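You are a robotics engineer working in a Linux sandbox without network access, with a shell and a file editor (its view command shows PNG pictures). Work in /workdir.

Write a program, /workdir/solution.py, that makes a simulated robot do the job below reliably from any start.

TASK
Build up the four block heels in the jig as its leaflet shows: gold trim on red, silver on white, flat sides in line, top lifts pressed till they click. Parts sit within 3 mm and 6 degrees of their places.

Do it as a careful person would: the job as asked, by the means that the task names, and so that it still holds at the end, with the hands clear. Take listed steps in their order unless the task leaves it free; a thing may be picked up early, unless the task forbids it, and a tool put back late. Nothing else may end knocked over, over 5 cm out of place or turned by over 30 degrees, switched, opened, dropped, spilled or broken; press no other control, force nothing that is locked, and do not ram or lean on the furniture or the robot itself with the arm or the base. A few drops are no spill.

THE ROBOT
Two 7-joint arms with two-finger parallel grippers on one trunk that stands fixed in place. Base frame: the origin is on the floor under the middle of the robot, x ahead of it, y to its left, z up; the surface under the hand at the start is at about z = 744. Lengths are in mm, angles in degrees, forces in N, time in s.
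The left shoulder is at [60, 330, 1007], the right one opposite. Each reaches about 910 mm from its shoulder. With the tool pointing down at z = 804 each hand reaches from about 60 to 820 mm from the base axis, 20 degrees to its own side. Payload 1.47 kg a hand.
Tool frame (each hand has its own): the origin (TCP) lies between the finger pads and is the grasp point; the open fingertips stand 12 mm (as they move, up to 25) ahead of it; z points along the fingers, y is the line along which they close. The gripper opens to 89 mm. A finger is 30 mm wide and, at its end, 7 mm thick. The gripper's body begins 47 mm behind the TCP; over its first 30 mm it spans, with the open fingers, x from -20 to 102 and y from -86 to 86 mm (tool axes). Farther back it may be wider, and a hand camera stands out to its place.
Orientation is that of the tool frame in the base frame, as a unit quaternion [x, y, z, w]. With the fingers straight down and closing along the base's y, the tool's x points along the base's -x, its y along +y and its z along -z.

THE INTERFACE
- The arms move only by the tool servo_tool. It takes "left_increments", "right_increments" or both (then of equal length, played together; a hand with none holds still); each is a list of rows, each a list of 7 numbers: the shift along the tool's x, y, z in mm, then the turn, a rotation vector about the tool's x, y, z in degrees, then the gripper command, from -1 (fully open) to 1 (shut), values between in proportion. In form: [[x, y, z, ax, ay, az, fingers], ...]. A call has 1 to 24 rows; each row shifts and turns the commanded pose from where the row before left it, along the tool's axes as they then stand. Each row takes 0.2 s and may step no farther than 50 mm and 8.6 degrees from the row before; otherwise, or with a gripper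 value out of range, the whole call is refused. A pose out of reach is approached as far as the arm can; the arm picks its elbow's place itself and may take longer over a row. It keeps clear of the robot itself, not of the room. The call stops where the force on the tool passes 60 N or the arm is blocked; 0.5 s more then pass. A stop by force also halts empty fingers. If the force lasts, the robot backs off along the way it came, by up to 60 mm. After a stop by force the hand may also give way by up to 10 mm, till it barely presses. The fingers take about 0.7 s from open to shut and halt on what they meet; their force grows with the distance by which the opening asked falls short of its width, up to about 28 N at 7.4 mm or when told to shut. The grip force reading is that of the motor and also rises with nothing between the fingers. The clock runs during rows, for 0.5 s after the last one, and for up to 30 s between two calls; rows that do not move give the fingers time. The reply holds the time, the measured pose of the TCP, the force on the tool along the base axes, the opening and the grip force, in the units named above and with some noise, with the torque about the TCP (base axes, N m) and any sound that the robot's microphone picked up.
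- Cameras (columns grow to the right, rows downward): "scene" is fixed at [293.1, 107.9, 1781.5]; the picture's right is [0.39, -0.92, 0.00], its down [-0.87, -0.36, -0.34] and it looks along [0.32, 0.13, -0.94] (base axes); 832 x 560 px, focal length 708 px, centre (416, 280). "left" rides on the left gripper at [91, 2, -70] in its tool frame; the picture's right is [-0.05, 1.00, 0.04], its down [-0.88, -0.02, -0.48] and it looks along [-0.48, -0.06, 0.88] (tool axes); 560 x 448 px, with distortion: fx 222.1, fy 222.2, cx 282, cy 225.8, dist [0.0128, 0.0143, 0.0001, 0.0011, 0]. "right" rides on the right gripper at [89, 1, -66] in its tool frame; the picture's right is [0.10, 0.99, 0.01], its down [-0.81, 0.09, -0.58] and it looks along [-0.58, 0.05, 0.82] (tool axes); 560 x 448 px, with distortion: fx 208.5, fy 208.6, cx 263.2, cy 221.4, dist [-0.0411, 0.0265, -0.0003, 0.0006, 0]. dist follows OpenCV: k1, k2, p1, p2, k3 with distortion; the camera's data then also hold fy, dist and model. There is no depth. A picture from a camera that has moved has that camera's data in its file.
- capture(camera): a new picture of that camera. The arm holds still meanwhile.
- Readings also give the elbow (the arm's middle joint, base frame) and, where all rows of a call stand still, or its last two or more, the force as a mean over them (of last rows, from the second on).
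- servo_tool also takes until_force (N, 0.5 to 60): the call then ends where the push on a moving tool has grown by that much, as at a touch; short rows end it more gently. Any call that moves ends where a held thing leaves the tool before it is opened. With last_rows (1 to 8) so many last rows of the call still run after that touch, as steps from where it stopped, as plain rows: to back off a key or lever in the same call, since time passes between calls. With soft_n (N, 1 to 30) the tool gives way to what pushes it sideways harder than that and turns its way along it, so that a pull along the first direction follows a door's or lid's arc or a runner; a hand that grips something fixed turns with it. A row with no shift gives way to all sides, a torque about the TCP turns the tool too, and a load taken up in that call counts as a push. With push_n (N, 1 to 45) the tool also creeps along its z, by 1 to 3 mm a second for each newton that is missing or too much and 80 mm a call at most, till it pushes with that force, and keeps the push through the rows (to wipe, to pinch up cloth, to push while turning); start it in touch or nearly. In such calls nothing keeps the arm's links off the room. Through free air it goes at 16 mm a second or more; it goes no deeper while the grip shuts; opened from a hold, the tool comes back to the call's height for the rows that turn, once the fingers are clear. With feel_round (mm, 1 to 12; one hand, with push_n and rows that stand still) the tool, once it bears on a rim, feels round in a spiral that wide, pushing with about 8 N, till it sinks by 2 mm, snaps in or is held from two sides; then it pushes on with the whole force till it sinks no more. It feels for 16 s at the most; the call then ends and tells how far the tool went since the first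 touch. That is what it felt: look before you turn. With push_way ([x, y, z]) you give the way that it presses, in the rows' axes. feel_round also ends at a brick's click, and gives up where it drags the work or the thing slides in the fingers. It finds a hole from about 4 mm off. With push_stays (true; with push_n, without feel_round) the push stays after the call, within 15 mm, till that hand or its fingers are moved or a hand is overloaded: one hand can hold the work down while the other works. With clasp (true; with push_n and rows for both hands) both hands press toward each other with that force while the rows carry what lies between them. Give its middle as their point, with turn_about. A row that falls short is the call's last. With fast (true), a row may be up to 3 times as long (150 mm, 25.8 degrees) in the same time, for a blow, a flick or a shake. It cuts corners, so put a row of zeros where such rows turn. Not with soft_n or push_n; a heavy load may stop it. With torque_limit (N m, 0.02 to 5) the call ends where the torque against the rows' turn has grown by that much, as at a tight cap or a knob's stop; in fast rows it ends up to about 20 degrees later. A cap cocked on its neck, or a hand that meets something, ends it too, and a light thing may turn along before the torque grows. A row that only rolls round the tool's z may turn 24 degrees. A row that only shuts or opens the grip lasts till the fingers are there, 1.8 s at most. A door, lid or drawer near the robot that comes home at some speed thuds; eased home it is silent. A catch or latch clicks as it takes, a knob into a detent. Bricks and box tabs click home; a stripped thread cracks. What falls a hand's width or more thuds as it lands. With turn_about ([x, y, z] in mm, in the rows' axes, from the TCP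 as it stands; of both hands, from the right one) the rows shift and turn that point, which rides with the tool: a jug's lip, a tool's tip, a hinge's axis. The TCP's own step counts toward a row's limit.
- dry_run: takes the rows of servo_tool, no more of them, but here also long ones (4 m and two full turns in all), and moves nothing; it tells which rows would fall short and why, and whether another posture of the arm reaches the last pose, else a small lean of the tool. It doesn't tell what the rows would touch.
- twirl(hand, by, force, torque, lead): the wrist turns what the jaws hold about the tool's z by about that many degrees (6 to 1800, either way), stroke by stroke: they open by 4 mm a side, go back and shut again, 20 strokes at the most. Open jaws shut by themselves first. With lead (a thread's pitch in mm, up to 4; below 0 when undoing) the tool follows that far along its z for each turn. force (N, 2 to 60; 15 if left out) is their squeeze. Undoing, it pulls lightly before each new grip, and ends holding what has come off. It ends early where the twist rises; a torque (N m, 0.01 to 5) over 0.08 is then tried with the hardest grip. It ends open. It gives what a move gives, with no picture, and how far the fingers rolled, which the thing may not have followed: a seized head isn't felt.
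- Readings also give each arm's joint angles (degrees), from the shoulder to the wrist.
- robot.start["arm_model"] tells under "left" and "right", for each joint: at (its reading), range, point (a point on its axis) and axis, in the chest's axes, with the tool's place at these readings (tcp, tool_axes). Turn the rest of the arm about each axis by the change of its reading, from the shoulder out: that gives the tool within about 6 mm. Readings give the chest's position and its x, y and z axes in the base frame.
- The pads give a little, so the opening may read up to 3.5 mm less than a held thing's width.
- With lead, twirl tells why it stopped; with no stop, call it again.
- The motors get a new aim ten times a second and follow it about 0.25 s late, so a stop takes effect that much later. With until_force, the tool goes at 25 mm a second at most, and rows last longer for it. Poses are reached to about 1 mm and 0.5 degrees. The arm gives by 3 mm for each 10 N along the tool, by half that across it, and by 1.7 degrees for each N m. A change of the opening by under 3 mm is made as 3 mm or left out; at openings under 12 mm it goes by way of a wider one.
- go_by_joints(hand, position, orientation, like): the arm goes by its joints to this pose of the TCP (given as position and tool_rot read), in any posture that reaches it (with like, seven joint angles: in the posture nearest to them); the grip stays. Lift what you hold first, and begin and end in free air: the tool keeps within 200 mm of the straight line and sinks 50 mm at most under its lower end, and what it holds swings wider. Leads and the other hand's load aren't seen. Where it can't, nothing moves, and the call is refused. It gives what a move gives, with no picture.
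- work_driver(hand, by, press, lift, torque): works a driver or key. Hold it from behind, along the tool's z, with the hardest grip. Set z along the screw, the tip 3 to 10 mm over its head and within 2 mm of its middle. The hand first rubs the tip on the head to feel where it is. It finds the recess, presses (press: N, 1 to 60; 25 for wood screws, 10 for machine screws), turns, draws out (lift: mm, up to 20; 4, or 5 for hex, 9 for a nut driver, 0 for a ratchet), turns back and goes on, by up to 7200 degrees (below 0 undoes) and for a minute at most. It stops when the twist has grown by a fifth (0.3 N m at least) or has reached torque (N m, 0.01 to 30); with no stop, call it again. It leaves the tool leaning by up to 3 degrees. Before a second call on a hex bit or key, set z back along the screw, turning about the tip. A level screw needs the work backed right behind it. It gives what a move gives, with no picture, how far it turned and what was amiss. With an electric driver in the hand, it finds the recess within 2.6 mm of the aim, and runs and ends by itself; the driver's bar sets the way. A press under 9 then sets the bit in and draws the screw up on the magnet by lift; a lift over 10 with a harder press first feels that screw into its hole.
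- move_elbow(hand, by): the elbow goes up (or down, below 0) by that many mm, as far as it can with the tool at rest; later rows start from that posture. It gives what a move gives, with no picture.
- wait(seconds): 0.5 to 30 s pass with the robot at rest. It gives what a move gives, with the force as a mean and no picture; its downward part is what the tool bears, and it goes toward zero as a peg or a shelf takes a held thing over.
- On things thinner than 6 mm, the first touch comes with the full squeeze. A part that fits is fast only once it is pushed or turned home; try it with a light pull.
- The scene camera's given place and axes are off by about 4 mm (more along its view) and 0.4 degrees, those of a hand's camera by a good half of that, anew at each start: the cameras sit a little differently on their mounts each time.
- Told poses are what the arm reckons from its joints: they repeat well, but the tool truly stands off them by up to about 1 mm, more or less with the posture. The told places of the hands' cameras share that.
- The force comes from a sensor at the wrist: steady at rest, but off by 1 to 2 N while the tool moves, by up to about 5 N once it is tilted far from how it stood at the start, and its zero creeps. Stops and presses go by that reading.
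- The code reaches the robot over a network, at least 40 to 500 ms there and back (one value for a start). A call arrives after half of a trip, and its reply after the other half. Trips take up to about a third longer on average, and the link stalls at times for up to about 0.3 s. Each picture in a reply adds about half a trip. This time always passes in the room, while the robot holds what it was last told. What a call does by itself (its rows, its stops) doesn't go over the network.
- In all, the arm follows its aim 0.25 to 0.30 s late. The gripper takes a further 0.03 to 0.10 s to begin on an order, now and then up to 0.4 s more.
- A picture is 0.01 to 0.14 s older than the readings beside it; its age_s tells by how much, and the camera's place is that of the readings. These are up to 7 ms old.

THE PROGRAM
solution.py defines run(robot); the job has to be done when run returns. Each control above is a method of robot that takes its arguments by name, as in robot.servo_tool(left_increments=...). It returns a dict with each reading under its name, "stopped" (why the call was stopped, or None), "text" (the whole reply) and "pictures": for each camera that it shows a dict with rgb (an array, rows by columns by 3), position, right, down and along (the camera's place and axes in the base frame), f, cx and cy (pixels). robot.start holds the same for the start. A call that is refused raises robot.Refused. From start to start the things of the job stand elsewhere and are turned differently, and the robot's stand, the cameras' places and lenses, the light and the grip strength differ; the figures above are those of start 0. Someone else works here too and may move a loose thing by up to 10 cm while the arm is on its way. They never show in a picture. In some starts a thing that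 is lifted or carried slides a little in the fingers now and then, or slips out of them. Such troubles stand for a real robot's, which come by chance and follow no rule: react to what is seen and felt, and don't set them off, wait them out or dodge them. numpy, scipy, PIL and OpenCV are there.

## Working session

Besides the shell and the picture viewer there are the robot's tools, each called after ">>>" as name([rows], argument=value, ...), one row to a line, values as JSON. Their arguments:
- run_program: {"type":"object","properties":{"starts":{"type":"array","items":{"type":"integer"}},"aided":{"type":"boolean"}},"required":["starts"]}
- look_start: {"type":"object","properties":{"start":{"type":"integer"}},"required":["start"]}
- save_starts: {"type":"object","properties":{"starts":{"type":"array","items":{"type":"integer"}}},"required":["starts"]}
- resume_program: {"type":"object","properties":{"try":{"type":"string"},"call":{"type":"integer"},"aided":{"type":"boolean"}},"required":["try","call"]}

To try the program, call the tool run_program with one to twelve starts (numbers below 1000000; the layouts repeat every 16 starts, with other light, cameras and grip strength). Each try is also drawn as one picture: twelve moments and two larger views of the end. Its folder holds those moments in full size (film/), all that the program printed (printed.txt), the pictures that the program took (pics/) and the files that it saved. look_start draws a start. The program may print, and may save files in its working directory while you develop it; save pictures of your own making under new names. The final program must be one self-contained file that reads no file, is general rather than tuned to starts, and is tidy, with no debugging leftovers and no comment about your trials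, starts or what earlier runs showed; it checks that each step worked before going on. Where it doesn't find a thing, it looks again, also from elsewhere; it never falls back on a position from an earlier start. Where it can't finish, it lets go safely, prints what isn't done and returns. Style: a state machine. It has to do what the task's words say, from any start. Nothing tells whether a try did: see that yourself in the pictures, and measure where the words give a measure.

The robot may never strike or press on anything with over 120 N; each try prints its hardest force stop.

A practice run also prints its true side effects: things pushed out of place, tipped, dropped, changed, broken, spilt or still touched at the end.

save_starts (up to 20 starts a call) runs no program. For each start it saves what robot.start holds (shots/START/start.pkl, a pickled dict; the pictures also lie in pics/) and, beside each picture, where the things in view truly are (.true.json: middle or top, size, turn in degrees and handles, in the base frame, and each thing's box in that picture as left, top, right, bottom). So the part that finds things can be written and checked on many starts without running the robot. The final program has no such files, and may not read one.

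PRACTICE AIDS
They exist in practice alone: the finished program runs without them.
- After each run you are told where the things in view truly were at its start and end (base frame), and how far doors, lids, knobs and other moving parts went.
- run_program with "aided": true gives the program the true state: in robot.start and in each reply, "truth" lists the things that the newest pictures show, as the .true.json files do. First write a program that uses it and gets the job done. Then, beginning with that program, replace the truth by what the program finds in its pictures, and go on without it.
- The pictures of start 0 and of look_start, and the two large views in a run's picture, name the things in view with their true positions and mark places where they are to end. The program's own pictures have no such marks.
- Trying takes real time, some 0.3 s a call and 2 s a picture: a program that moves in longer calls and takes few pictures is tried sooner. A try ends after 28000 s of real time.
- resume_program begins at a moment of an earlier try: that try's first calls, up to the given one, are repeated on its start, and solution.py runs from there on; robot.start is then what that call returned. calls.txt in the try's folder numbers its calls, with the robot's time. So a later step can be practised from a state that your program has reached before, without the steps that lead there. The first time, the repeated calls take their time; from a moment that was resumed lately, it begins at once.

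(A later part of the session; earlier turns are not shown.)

```bash
cd /workdir && wc -l src/*.py dev/*.py && cat build.sh
```

```text
    99 src/00_head.py
   160 src/10_view.py
    50 src/15_hand.py
   108 src/20_shape.py
    94 src/25_parts.py
   115 src/30_fit.py
   113 src/35_plan.py
   311 src/37_bench.py
   203 src/40_arm.py
   217 src/50_grasp.py
    89 src/60_move.py
   405 src/70_job.py
    34 dev/base0.py
    10 dev/benches.py
    56 dev/devjob.py
    23 dev/drop.py
    18 dev/drops.py
    23 dev/exp1.py
    27 dev/exp2.py
    12 dev/exp3.py
    16 dev/exp4.py
    20 dev/findtest.py
    57 dev/kin0.py
    29 dev/log.py
    24 dev/measure_fingers.py
    37 dev/measure_jig.py
    38 dev/measure_parts.py
    18 dev/oddtest.py
    18 dev/plantest.py
    24 dev/plantest2.py
  2448 total
#!/bin/sh
# dev build; "./build.sh final" gives the clean program
cd /workdir
if [ "$1" = final ]; then cat src/*.py | grep -v "^ *note(" > solution.py; else cat src/*.py dev/log.py dev/devjob.py $1 > solution.py; fi
python3 -c "import solution"
```

```bash
cd /workdir && cat src/00_head.py src/10_view.py src/15_hand.py src/20_shape.py
```

```text
"""Build up four block heels in their jig, as its leaflet shows.

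The order is: heels into the nests, keeper bar onto its pins, tubes into the
heels, trim plates over the tubes, top lifts pressed in till they click.
Lengths are in mm, angles in degrees, forces in N.  A pose is a 4 x 4 matrix.
"""
import contextlib
import dataclasses
import functools
import itertools
import math
import re

import cv2
import numpy as np
from scipy import ndimage
from scipy.spatial import ConvexHull
from scipy.spatial.transform import Rotation

X, Y, Z = np.eye(3)


class Trouble(Exception):
    """A step did not work out."""


# ------------------------------------------------------------------ poses

def unit(v):
    v = np.asarray(v, float)
    return v / np.maximum(np.linalg.norm(v, axis=-1, keepdims=True), 1e-9)


def norm(v):
    return float(np.linalg.norm(v))


def shift(x=0.0, y=0.0, z=0.0):
    pose = np.eye(4)
    pose[:3, 3] = x, y, z
    return pose


def turn(vector):
    """The pose that turns by a rotation vector."""
    pose = np.eye(4)
    pose[:3, :3] = cv2.Rodrigues(np.radians(np.asarray(vector, float)))[0]
    return pose


def turn_of(pose):
    return Rotation.from_matrix(pose[:3, :3]).as_rotvec(degrees=True)


def inverse(pose):
    result = np.eye(4)
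    result[:3, :3] = pose[:3, :3].T
    result[:3, 3] = -pose[:3, 3] @ pose[:3, :3]
    return result


def carry(pose, points):
    return np.asarray(points) @ pose[:3, :3].T + pose[:3, 3]


def place_of(pose):
    return pose[:3, 3]


def moved_to(pose, point):
    result = pose.copy()
    result[:3, 3] = point
    return result


def upright(point, yaw):
    return shift(*point) @ turn(Z * yaw)


def bearing(v):
    return math.degrees(math.atan2(v[1], v[0]))


def yaw_of(pose):
    return bearing(pose[:3, 0])


def angle_between(a, b):
    return math.degrees(math.acos(np.clip(unit(a) @ unit(b), -1, 1)))


def tilt_of(pose):
    return angle_between(pose[:3, 2], Z)


def wrap(angle):
    return (angle + 180) % 360 - 180


# --------------------------------------------------------------- pictures

DIRECTIONS = 16


def sample(image, pixels):
    """The image's values at an array of (column, row) places."""
    flat = np.asarray(pixels, np.float32).reshape(-1, 2)
    padded = np.zeros((-(-max(len(flat), 1) // 512) * 512, 2), np.float32)
    padded[:len(flat)] = flat
    values = cv2.remap(image, padded.reshape(-1, 512, 2), None, cv2.INTER_LINEAR,
                       borderMode=cv2.BORDER_REPLICATE)
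    values = values.reshape((len(padded),) + image.shape[2:])[:len(flat)]
    return values.reshape(np.shape(pixels)[:-1] + image.shape[2:])


def grown(image, cells):
    """The image with its high places widened, or narrowed if cells is below zero."""
    disc = cv2.getStructuringElement(cv2.MORPH_ELLIPSE, (2 * abs(int(cells)) + 1,) * 2)
    return cv2.dilate(image, disc) if cells > 0 else cv2.erode(image, disc)


def tint_of(rgb):
    """A colour without its brightness: the logarithms of green to red and of green to blue."""
    level = np.log(np.asarray(rgb, np.float32) + 4)
    return level[..., 1:2] - level[..., ::2]


class View:
    """A picture with its camera, corrected by that camera's mounting error."""

    def __init__(self, picture, mount_error):
        self.rgb = np.ascontiguousarray(picture["rgb"], np.float32)
        self.smooth = cv2.GaussianBlur(self.rgb, (0, 0), 0.6)
        self.told = shift(*picture["position"])
        axes = np.column_stack([picture[name] for name in ("right", "down", "along")])
        self.told[:3, :3] = Rotation.from_matrix(axes).as_matrix()
        self.mount_error = mount_error
        self.focal = np.array([picture["f"], picture.get("fy", picture["f"])])
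        self.middle = np.array([picture["cx"], picture["cy"]])
        self.distortion = picture.get("dist", np.zeros(5))
        self.size = np.array(self.rgb.shape[1::-1])
        self.unhidden = np.ones(self.rgb.shape[:2], np.float32)
        self.neutral = np.zeros(2)
        self.tool = None

    @property
    def pose(self):
        return self.told @ shift(*self.mount_error[:3]) @ turn(self.mount_error[3:])

    @property
    def eye(self):
        return place_of(self.pose)

    def distort(self, flat):
        k1, k2, p1, p2, k3 = self.distortion
        x, y = flat[..., 0], flat[..., 1]
        r2 = np.minimum(x * x + y * y, 5.0)
        radial = 1 + r2 * (k1 + r2 * (k2 + r2 * k3))
        return np.stack([x * radial + 2 * p1 * x * y + p2 * (r2 + 2 * x * x),
                         y * radial + 2 * p2 * x * y + p1 * (r2 + 2 * y * y)], -1)

    def project(self, points):
        local = carry(inverse(self.pose), points)
        flat = np.clip(local[..., :2] / np.maximum(local[..., 2:], 1e-3), -9, 9)
        return self.distort(flat) * self.focal + self.middle

    def ray(self, pixels):
        seen = (np.asarray(pixels, float) - self.middle) / self.focal
        flat = seen.copy()
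        for _ in range(20):
            flat += 0.6 * (seen - self.distort(flat))
        local = np.concatenate([flat, np.ones_like(flat[..., :1])], -1)
        return unit(local) @ self.pose[:3, :3].T

    def on_level(self, pixels, z):
        ray = self.ray(pixels)
        return self.eye + ray * (z - self.eye[2]) / np.minimum(ray[..., 2:], -1e-3)

    def shows(self, pixels, border=2):
        inside = np.all((pixels > border) & (pixels < self.size - 1 - border), -1)
        return inside & (sample(self.unhidden, pixels) > 0.5)

    def cover(self, clouds, grow):
        """The mask of what convex point clouds cover in the picture."""
        mask = np.zeros(self.unhidden.shape, np.uint8)
        for cloud in clouds:
            ahead = cloud[carry(inverse(self.pose), cloud)[:, 2] > 15]
            if len(ahead) > 2:
                hull = cv2.convexHull(np.round(16 * self.project(ahead)).astype(np.int32))
                cv2.fillConvexPoly(mask, hull, 1, shift=4)
        return grown(mask, grow) > 0

    def mask_hand(self, tool, gap):
        """Leave out what the hand hides, and take its grey fingers as the neutral colour."""
        fingers, body = ([carry(tool, box_points([box], 12)) for box in boxes]
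                         for boxes in (finger_boxes(gap), body_boxes(gap)))
        self.tool = tool
        self.unhidden[self.cover(fingers, 1) | self.cover(body, 6)] = 0
        self.neutral = tint_of(self.rgb[self.cover(fingers, -6)].mean(0)) - FINGER_TINT

    def light(self):
        return self.smooth.mean(2)

    def edge_maps(self):
        """For each of some directions, how much more the picture changes along it than across."""
        pixels = np.indices(self.size).T
        across = np.array([np.linalg.norm(sample(self.smooth, pixels + step)
                                          - sample(self.smooth, pixels - step), axis=-1)
                           for step in circle(0.8, 0, corners=2 * DIRECTIONS)[:DIRECTIONS, :2]])
        aside = np.roll(across, DIRECTIONS // 2, 0)
        return (across - aside) / (across + aside + 4 + 0.1 * self.light)

    def tint(self):
        return tint_of(cv2.GaussianBlur(self.rgb, (0, 0), 0.9)) - self.neutral

    def blueness(self):
        """Blue is above zero here; red, gold and wood are below it."""
        return self.tint[..., 0] - self.tint[..., 1]

    def greenness(self):
        return self.tint.sum(2) * (np.abs(self.blueness - 0.05) < 0.24)

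    def wood(self):
        return (self.blueness < -0.3) & (np.abs(self.tint[..., 0] + 0.36) < 0.24)

    def mat_colour(self):
        """How green and how bright the bench mat is in this picture."""
        green, light = self.greenness[::4, ::4], self.light[::4, ::4]
        lit = (self.unhidden[::4, ::4] > 0) & (light > 45) & (light < 215)
        chosen = lit & (green >= np.percentile(green[lit], 70))
        return np.median(green[chosen]), np.median(light[chosen])

    def shade(self):
        """The logarithm of the brightness against the mat's."""
        return np.log((self.light + 8) / self.mat_colour[1])

    def blackness(self):
        """High where it is darker and less green than the mat."""
        return -np.maximum(self.shade, -0.8) - 0.7 * np.clip(self.greenness / self.mat_colour[0], 0, 1)

    def mat(self):
        """1 where the picture surely shows the bare mat."""
        green, light = self.mat_colour
        green = ((self.greenness > max(0.5 * green, 0.09)) & (self.light > 0.35 * light)
                 & (self.smooth.max(2) < 245) & (self.unhidden > 0))
        weight = green.astype(np.float32) + 1e-3
        usual = cv2.blur(self.light * weight, (91, 91)) / cv2.blur(weight, (91, 91))
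        patches = ndimage.label(green & (self.light > 0.45 * usual) & (self.light < 1.25 * usual))[0]
        return ((patches > 0) & (np.bincount(patches.ravel())[patches] > 500)).astype(np.float32)


# --------------------------------------------------------- the hand's bulk

FULL_GAP = 88.8
FINGER_HALF_WIDTH = 15.0
FINGER_TINT = np.float32([0.0, 0.06])


def tip_reach(gap):
    """How far the fingertips stand ahead of the TCP at an opening."""
    return float(np.interp(gap, (0, 17, 33.6, 44.4, 55.7, 66.5, 78, FULL_GAP),
                           (25.0, 25.2, 24.7, 23.7, 22.1, 19.8, 16.6, 12.2)))


def finger_boxes(gap):
    """The (x, y, z) ranges that the fingers fill, in the tool's frame."""
    tip, pad = tip_reach(gap), gap / 2
    one = [((-15.5, 15.5), (pad, pad + 7), (tip - 15, tip)),
           ((-16, 16), (pad, pad + 9.5), (tip - 42, tip - 15))]
    return one + [(x, (-y[1], -y[0]), z) for x, y, z in one]


def body_boxes(gap):
    tip, pad = tip_reach(gap), gap / 2
    one = [((-18, 18), (pad + 1, pad + 22), (tip - 58, tip - 40)),
           ((-18, 18), (pad + 5, min(pad + 50, 87)), (-88, tip - 56))]
    return one + [(x, (-y[1], -y[0]), z) for x, y, z in one] + [
        ((-20, 20), (-52, 52), (-66, -47)), ((-50, 32), (-56, 56), (-120, -64)),
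        ((-40, 40), (-66, 66), (-165, -120))]


def box_points(boxes, spacing):
    """Points spread over the surfaces of boxes."""
    clouds = []
    for box in boxes:
        lines = [np.linspace(low, high, 2 + int((high - low) / spacing)) for low, high in box]
        cloud = np.stack(np.meshgrid(*lines), -1).reshape(-1, 3)
        clouds.append(cloud[np.any(np.isclose(cloud[:, :, None], box), (1, 2))])
    return np.vstack(clouds)


@functools.lru_cache(None)
def hand_points(gap, camera):
    """Points all over the hand, with its camera and the camera's stalk."""
    x, y, z = camera
    outrigger = [((x - 22, x + 24), (y - 22, y + 22), (z - 34, z + 14)),
                 ((30, x + 20), (-16, 16), (-165, z - 20)), ((-46, 46), (-46, 46), (-240, -165))]
    return np.vstack([box_points(finger_boxes(gap), 6), box_points(body_boxes(gap)[:4], 15),
                      box_points(body_boxes(gap)[4:] + outrigger, 25)])


# ----------------------------------------------------------------- shapes

def circle(radius, z, x=0.0, y=0.0, corners=20):
    angles = np.arange(corners) * 2 * math.pi / corners
    return np.column_stack([x + radius * np.cos(angles), y + radius * np.sin(angles),
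                            np.full(corners, z)])


def rectangle(x0, x1, y0, y1, z):
    return np.array([[x0, y0, z], [x1, y0, z], [x1, y1, z], [x0, y1, z]], float)


def d_outline(flat, corner, middle, side, back, z, corners=17):
    """A heel's outline round its bore: flat side toward -x, round back toward +x."""
    angles = np.linspace(-math.pi / 2, math.pi / 2, corners)
    arc = np.column_stack([middle + (back - middle) * np.cos(angles), side * np.sin(angles),
                           np.full(corners, z)])
    return np.vstack([[-flat, -corner, z], arc, [-flat, corner, z]])


class Shape:
    """Convex bodies and surface marks, with points along all of their edges."""

    def __init__(self, spacing=2.5):
        self.spacing = spacing
        self.bodies, self.planes = [], []
        self.edges = np.zeros((0, 5, 3))

    def add_edge(self, a, b, one, other, widths=(99.0, 99.0)):
        """An edge between two faces, given by their normals and their widths."""
        count = max(1, round(norm(b - a) / self.spacing))
        rows = np.empty((count, 5, 3))
        rows[:, 0] = a + np.outer((np.arange(count) + 0.5) / count, b - a)
        sharp = one is other or one @ other < 0.7
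        rows[:, 1:] = unit(b - a), one, other, (*widths, sharp)
        self.edges = np.concatenate([self.edges, rows])

    def add_body(self, low, high, edges=("low", "high", "side")):
        """The solid between two anticlockwise outlines."""
        self.bodies.append(np.vstack([low, high]))
        planes = ConvexHull(self.bodies[-1]).equations
        self.planes.append(np.unique(planes.round(4), axis=0))
        sides = unit(np.cross(np.roll(low, -1, 0) - low, high - low))
        height, width = high[0, 2] - low[0, 2], np.ptp(high[:, :2], axis=0).min()
        for i, side in enumerate(sides):
            j = (i + 1) % len(sides)
            if "low" in edges:
                self.add_edge(low[i], low[j], -Z, side, (width, height))
            if "high" in edges:
                self.add_edge(high[i], high[j], Z, side, (width, height))
            if "side" in edges:
                self.add_edge(low[i], high[i], sides[i - 1], side, (width, width))
        return self

    def add_mark(self, outline, normal=Z, closed=True):
        for a, b in zip(outline if closed else outline[:-1], np.roll(outline, -1, 0)):
            self.add_edge(a, b, normal, normal)
        return self

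    def scaled(self, scale):
        shape = Shape(self.spacing)
        shape.bodies = [body * scale for body in self.bodies]
        shape.planes = [planes * [1, 1, 1, scale] for planes in self.planes]
        shape.edges = self.edges * np.array([scale, 1, 1, 1, 1])[:, None]
        return shape

    @property
    def corners(self):
        return np.vstack(self.bodies)

    def grounded(self, pose):
        """The pose, turned as the given one, in which the shape touches down at the origin."""
        corners = carry(pose, self.corners)
        low, high = corners.min(0), corners.max(0)
        return shift(*-(low + high)[:2] / 2, -low[2]) @ pose

    def holds(self, points):
        return np.any([(points @ planes[:, :3].T + planes[:, 3]).max(1) < 0
                       for planes in self.planes], 0)

    def exits(self, starts, ends, margin=0.0):
        """At what share of its length each line leaves the shape; 0 where it misses it."""
        shares = np.zeros(len(starts))
        for planes in self.planes:
            depth = starts @ planes[:, :3].T + planes[:, 3] - margin
            slope = (ends - starts) @ planes[:, :3].T
            slope[np.abs(slope) < 1e-9] = 1e-9
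            enter = np.where(slope < 0, -depth / slope, 0).max(1, initial=0)
            leave = np.where(slope > 0, -depth / slope, 1).min(1, initial=1)
            shares = np.maximum(shares, leave * (enter < leave))
        return shares

    def hides(self, points, eye, margin=-0.15):
        return self.exits(points, eye, margin) > 0

    def edges_seen(self, eye, focal):
        """The indices of the edge points that show as edges from the eye."""
        points, _, one, other, facts = self.edges.transpose(1, 0, 2)
        sight = eye - points
        sight *= focal / (sight * sight).sum(1, keepdims=True)
        first = (one * sight).sum(1) * facts[:, 0]
        second = (other * sight).sum(1) * facts[:, 1]
        outline = (first > 0) != (second > 0)
        crease = (facts[:, 2] > 0) & (np.minimum(first, second) > 2.5)
        seen = np.flatnonzero(outline | crease)
        return seen[~self.hides(points[seen], eye)]
```

```bash
cd /workdir && cat src/25_parts.py src/30_fit.py
```

```text
# ---------------------------------------- the kit's measures, before scaling

JIG_THICKNESS = 11.9
NEST_PITCH = 69.87
PIN_X, PIN_Y, PIN_HEIGHT = -33.13, 147.5, 19.0
LABEL_X = (-58.9, -45.2)
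KEEPER_LENGTH, KEEPER_WIDTH, KEEPER_HEIGHT = 318.7, 17.3, 12.6
HEEL_FOOT, HEEL_TOP, HEEL_HEIGHT, HEEL_BORE = 22.6, 16.75, 44.0, 4.45
HEEL_SIDE_TILT = 97.9
TUBE_RADIUS, TUBE_BORE, TUBE_LENGTH = 3.75, 1.8, 34.7
TRIM_RADIUS, TRIM_HEIGHT = 16.55, 7.9
LIFT_HEIGHT, LIFT_PIN, LIFT_TILT = 7.9, 11.4, 36.5
TUBE_RACK, LIFT_RACK = (31.4, 126.7, 19.1), (26.0, 223.5, 17.5)
TUBE_PITCH, TUBE_OVER_BENCH, TUBE_TOP = 31.1, 39.3, 51.0


def jig_shape():
    shape = Shape(spacing=4)
    shape.add_body(rectangle(-59.6, 47.5, -169.2, 169.2, -JIG_THICKNESS),
                   rectangle(-58.9, 46.8, -168.5, 168.5, 0), ["high"])
    for y in np.arange(-1.5, 2) * NEST_PITCH:
        shape.add_mark(rectangle(*LABEL_X, y - 21.35, y + 21.35, 0), closed=False)
        inner, outer = (d_outline(12, r, 0, r, r - 0.3, 7.8, 9) + Y * y for r in (25.2, 30.35))
        shape.add_mark(np.vstack([outer, inner[::-1]]))
    for y in (-PIN_Y, PIN_Y):
        shape.add_body(circle(3.65, 0, PIN_X, y), circle(3.65, PIN_HEIGHT - 1.5, PIN_X, y),
                       ["low", "side"])
        shape.add_mark(circle(2.3, PIN_HEIGHT, PIN_X, y, 10))
    return shape


def keeper_shape():
    shape = Shape(spacing=3)
    x, end, foot = KEEPER_WIDTH / 2, KEEPER_LENGTH / 2, 135.9
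    for y0, y1, z, edges in ((-end, end, 3.4, "high"), (-foot, foot, 3.4, "low"),
                             (-end, -foot, 0, "low"), (foot, end, 0, "low")):
        shape.add_body(rectangle(-x, x, y0, y1, z), rectangle(-x, x, y0, y1, KEEPER_HEIGHT),
                       [edges])
    for y in (-PIN_Y, PIN_Y):
        shape.add_mark(circle(3.9, KEEPER_HEIGHT, 0, y))
    return shape


def heel_shape():
    foot = d_outline(22.75, 21.45, 0, HEEL_FOOT, 22.45, 0)
    top = d_outline(16.6, 15.9, 0, HEEL_TOP, HEEL_TOP, HEEL_HEIGHT)
    return Shape().add_body(foot, top).add_mark(circle(HEEL_BORE, HEEL_HEIGHT))


def tube_shape():
    shape = Shape().add_body(circle(TUBE_RADIUS, 0), circle(TUBE_RADIUS, TUBE_LENGTH))
    return shape.add_mark(circle(TUBE_BORE, TUBE_LENGTH, corners=12))


def trim_shape():
    low, high = (d_outline(TRIM_RADIUS, 15.8, 0, TRIM_RADIUS, TRIM_RADIUS, z)
                 for z in (0, TRIM_HEIGHT))
    return Shape().add_body(low, high).add_mark(circle(4.95, TRIM_HEIGHT))


def lift_shape():
    low, high = (d_outline(16.5, 15.5, 0, 16.2, 16.2, z) for z in (0, LIFT_HEIGHT))
    pin = (circle(1.5, z, corners=12) for z in (-LIFT_PIN, 0))
    return Shape().add_body(low, high).add_body(*pin, [])


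def rack_shape(width, length, height):
    low, high = (rectangle(-width / 2, width / 2, -length / 2, length / 2, z) for z in (0, height))
    return Shape(spacing=4).add_body(low, high, ["high"])


SHAPES = {"jig": jig_shape(), "tube rack": rack_shape(*TUBE_RACK),
          "lift rack": rack_shape(*LIFT_RACK), "heel": heel_shape(), "keeper": keeper_shape(),
          "tube": tube_shape(), "trim": trim_shape(), "lift": lift_shape()}
HEIGHTS = {"heel": HEEL_HEIGHT, "keeper": KEEPER_HEIGHT, "tube": TUBE_LENGTH,
           "trim": TRIM_HEIGHT, "lift": LIFT_HEIGHT}


class Thing:
    """A part or a fixture, where it was last seen."""

    def __init__(self, kind, scale, pose, colour=None):
        self.kind, self.pose, self.colour = kind, pose, colour
        self.shape = SHAPES[kind].scaled(scale)

    @property
    def place(self):
        return place_of(self.pose)

    @property
    def body(self):
        return self.shape, self.pose


# ---------------------------------------------- fitting shapes to pictures

def edge_pixels(view, shape, pose, screens=()):
    """A shape's visible edge points: their indices, pixels and normals in the picture."""
    eye = view.eye
    seen = shape.edges_seen(carry(inverse(pose), eye), view.focal[0])
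    points = carry(pose, shape.edges[seen, 0])
    pixels = view.project(points)
    run = view.project(points + shape.edges[seen, 1] @ pose[:3, :3].T) - pixels
    keep = view.shows(pixels)
    keep &= np.linalg.norm(run, axis=1) > 0.3 * view.focal[0] / norm(place_of(pose) - eye)
    for other, other_pose in screens:
        back = inverse(other_pose)
        keep &= ~other.hides(carry(back, points), carry(back, eye), margin=0.8)
    return seen[keep], pixels[keep], unit(run[keep, ::-1] * [1, -1])


def find_edges(view, pixels, normals, reach):
    """How far along its normal each point's edge lies, and how clear that edge is."""
    offsets = np.arange(-reach - 1.5, reach + 1.6, 0.5)
    line = pixels[:, None] + offsets[:, None] * normals[:, None]
    along = (normals[:, ::-1] * [1, -1])[:, None]
    profile = sum(sample(view.smooth, line + k * along) for k in (-1, 0, 1)) / 3
    slope = np.linalg.norm(profile[:, 2:] - profile[:, :-2], axis=2)
    before, here, after = slope[:, :-2], slope[:, 1:-1], slope[:, 2:]
    offsets = offsets[2:-2]
    merit = np.sqrt(here) * np.exp(-0.5 * (offsets / reach) ** 2)
    merit *= (here >= before) & (here > after)
    rows, best = np.arange(len(pixels)), merit.argmax(1)
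    before, here, after = before[rows, best], here[rows, best], after[rows, best]
    fine = 0.25 * (after - before) / np.maximum(2 * here - before - after, 1e-6)
    clearness = np.clip((here - 3) / 9, 0, 1) * (merit[rows, best] > 0)
    return offsets[best] + np.clip(fine, -0.5, 0.5), clearness


def adjust(sightings, values, leeway, reaches=(5, 3, 2, 2), screens=()):
    """Adjust values till the shapes' edges lie on the pictures' edges.

    sightings(values) lists (view, shape, pose); leeway tells how far each value may be
    off.  Returns the values, and for each sighting the share of its edges that matched.
    """
    first, leeway = np.array(values, float), np.asarray(leeway, float)
    values, shares = first.copy(), []
    for reach in reaches:
        matches = []
        for view, shape, pose in sightings(values):
            seen, pixels, normals = edge_pixels(view, shape, pose, screens)
            matches.append((seen, pixels, normals, *find_edges(view, pixels, normals, reach)))

        def travel(trial):
            return np.concatenate([
                ((view.project(carry(pose, shape.edges[seen, 0])) - pixels) * normals).sum(1)
                for (view, shape, pose), (seen, pixels, normals, _, _)
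                in zip(sightings(trial), matches)])

        slopes = np.column_stack([travel(values + step) / 1e-5 for step in np.diag(leeway) * 1e-5])
        wanted = np.concatenate([match[3] for match in matches])
        clearness = np.concatenate([match[4] for match in matches])
        step = np.zeros(len(values))
        for width in np.geomspace(reach, 0.25 * reach, 5):
            weights = clearness / (1 + ((wanted - slopes @ step) / width) ** 2) ** 2
            step = np.linalg.solve((slopes.T * weights) @ slopes + np.eye(len(values)),
                                   slopes.T @ (weights * wanted) - (values - first) / leeway)
        values += step * leeway
        matched = (np.abs(wanted - slopes @ step) < 1.0) * np.minimum(2 * clearness, 1)
        ends = np.cumsum([len(match[0]) for match in matches])[:-1]
        shares = [part.mean() if len(part) > 7 else np.nan for part in np.split(matched, ends)]
    sightings(values)
    return values, np.array(shares)


def edge_scores(view, shape, pose, offsets, screens=()):
    """How much edge the picture has along a shape's edges, for each offset of the shape."""
    _, pixels, normals = edge_pixels(view, shape, pose, screens)
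    moves = view.project(place_of(pose) + offsets) - view.project(place_of(pose))
    places = np.clip(np.float32(pixels) + np.float32(moves[:, None]), 0, np.float32(view.size - 1))
    ways = np.round(np.arctan2(normals[:, 1], normals[:, 0]) * DIRECTIONS / math.pi) % DIRECTIONS
    places[..., 1] += ways * view.size[1]
    return sample(view.edge_maps.reshape(-1, view.size[0]), places).sum(1) / (len(pixels) + 5)


def refit(views, shape, pose, leeway, reaches=(4, 3, 2, 2), screens=(), axes=np.eye(4)):
    """A shape's pose fitted to pictures, and the share of its edges that matched.

    leeway holds three shifts and three turns, along and about the given axes.
    """
    frame = moved_to(axes, place_of(pose))

    def posed(values):
        return frame @ shift(*values[:3]) @ turn(values[3:]) @ inverse(frame) @ pose

    values, shares = adjust(lambda trial: [(view, shape, posed(trial)) for view in views],
                            np.zeros(6), leeway, reaches, screens)
    shares = shares[np.isfinite(shares)]
    return posed(values), float(shares.mean()) if len(shares) else 0.0


def search(views, shape, poses, offsets, screens=()):
    """The poses, each at its best offset and with its score, the best first."""
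    found = []
    for pose in poses:
        scores = np.mean([edge_scores(view, shape, pose, offsets, screens) for view in views], 0)
        found.append((scores.max(), shift(*offsets[scores.argmax()]) @ pose))
    return sorted(found, key=lambda item: -item[0])


def dark_spot(view, point, radius):
    """Where a hole lies near a point and level with it, and how dark it is against its rim."""
    spots = point + offsets_within(3.5, 0.15)
    inside, rim = (np.log(sample(view.light, view.project(spots[:, None] + pattern)) + 25)
                   for pattern in (offsets_within(0.8 * radius, radius / 4), circle(radius + 1.1, 0)))
    best = (rim.mean(1) - inside.mean(1)).argmax()
    return spots[best], np.percentile(rim[best], 15) - np.percentile(inside[best], 15)
```

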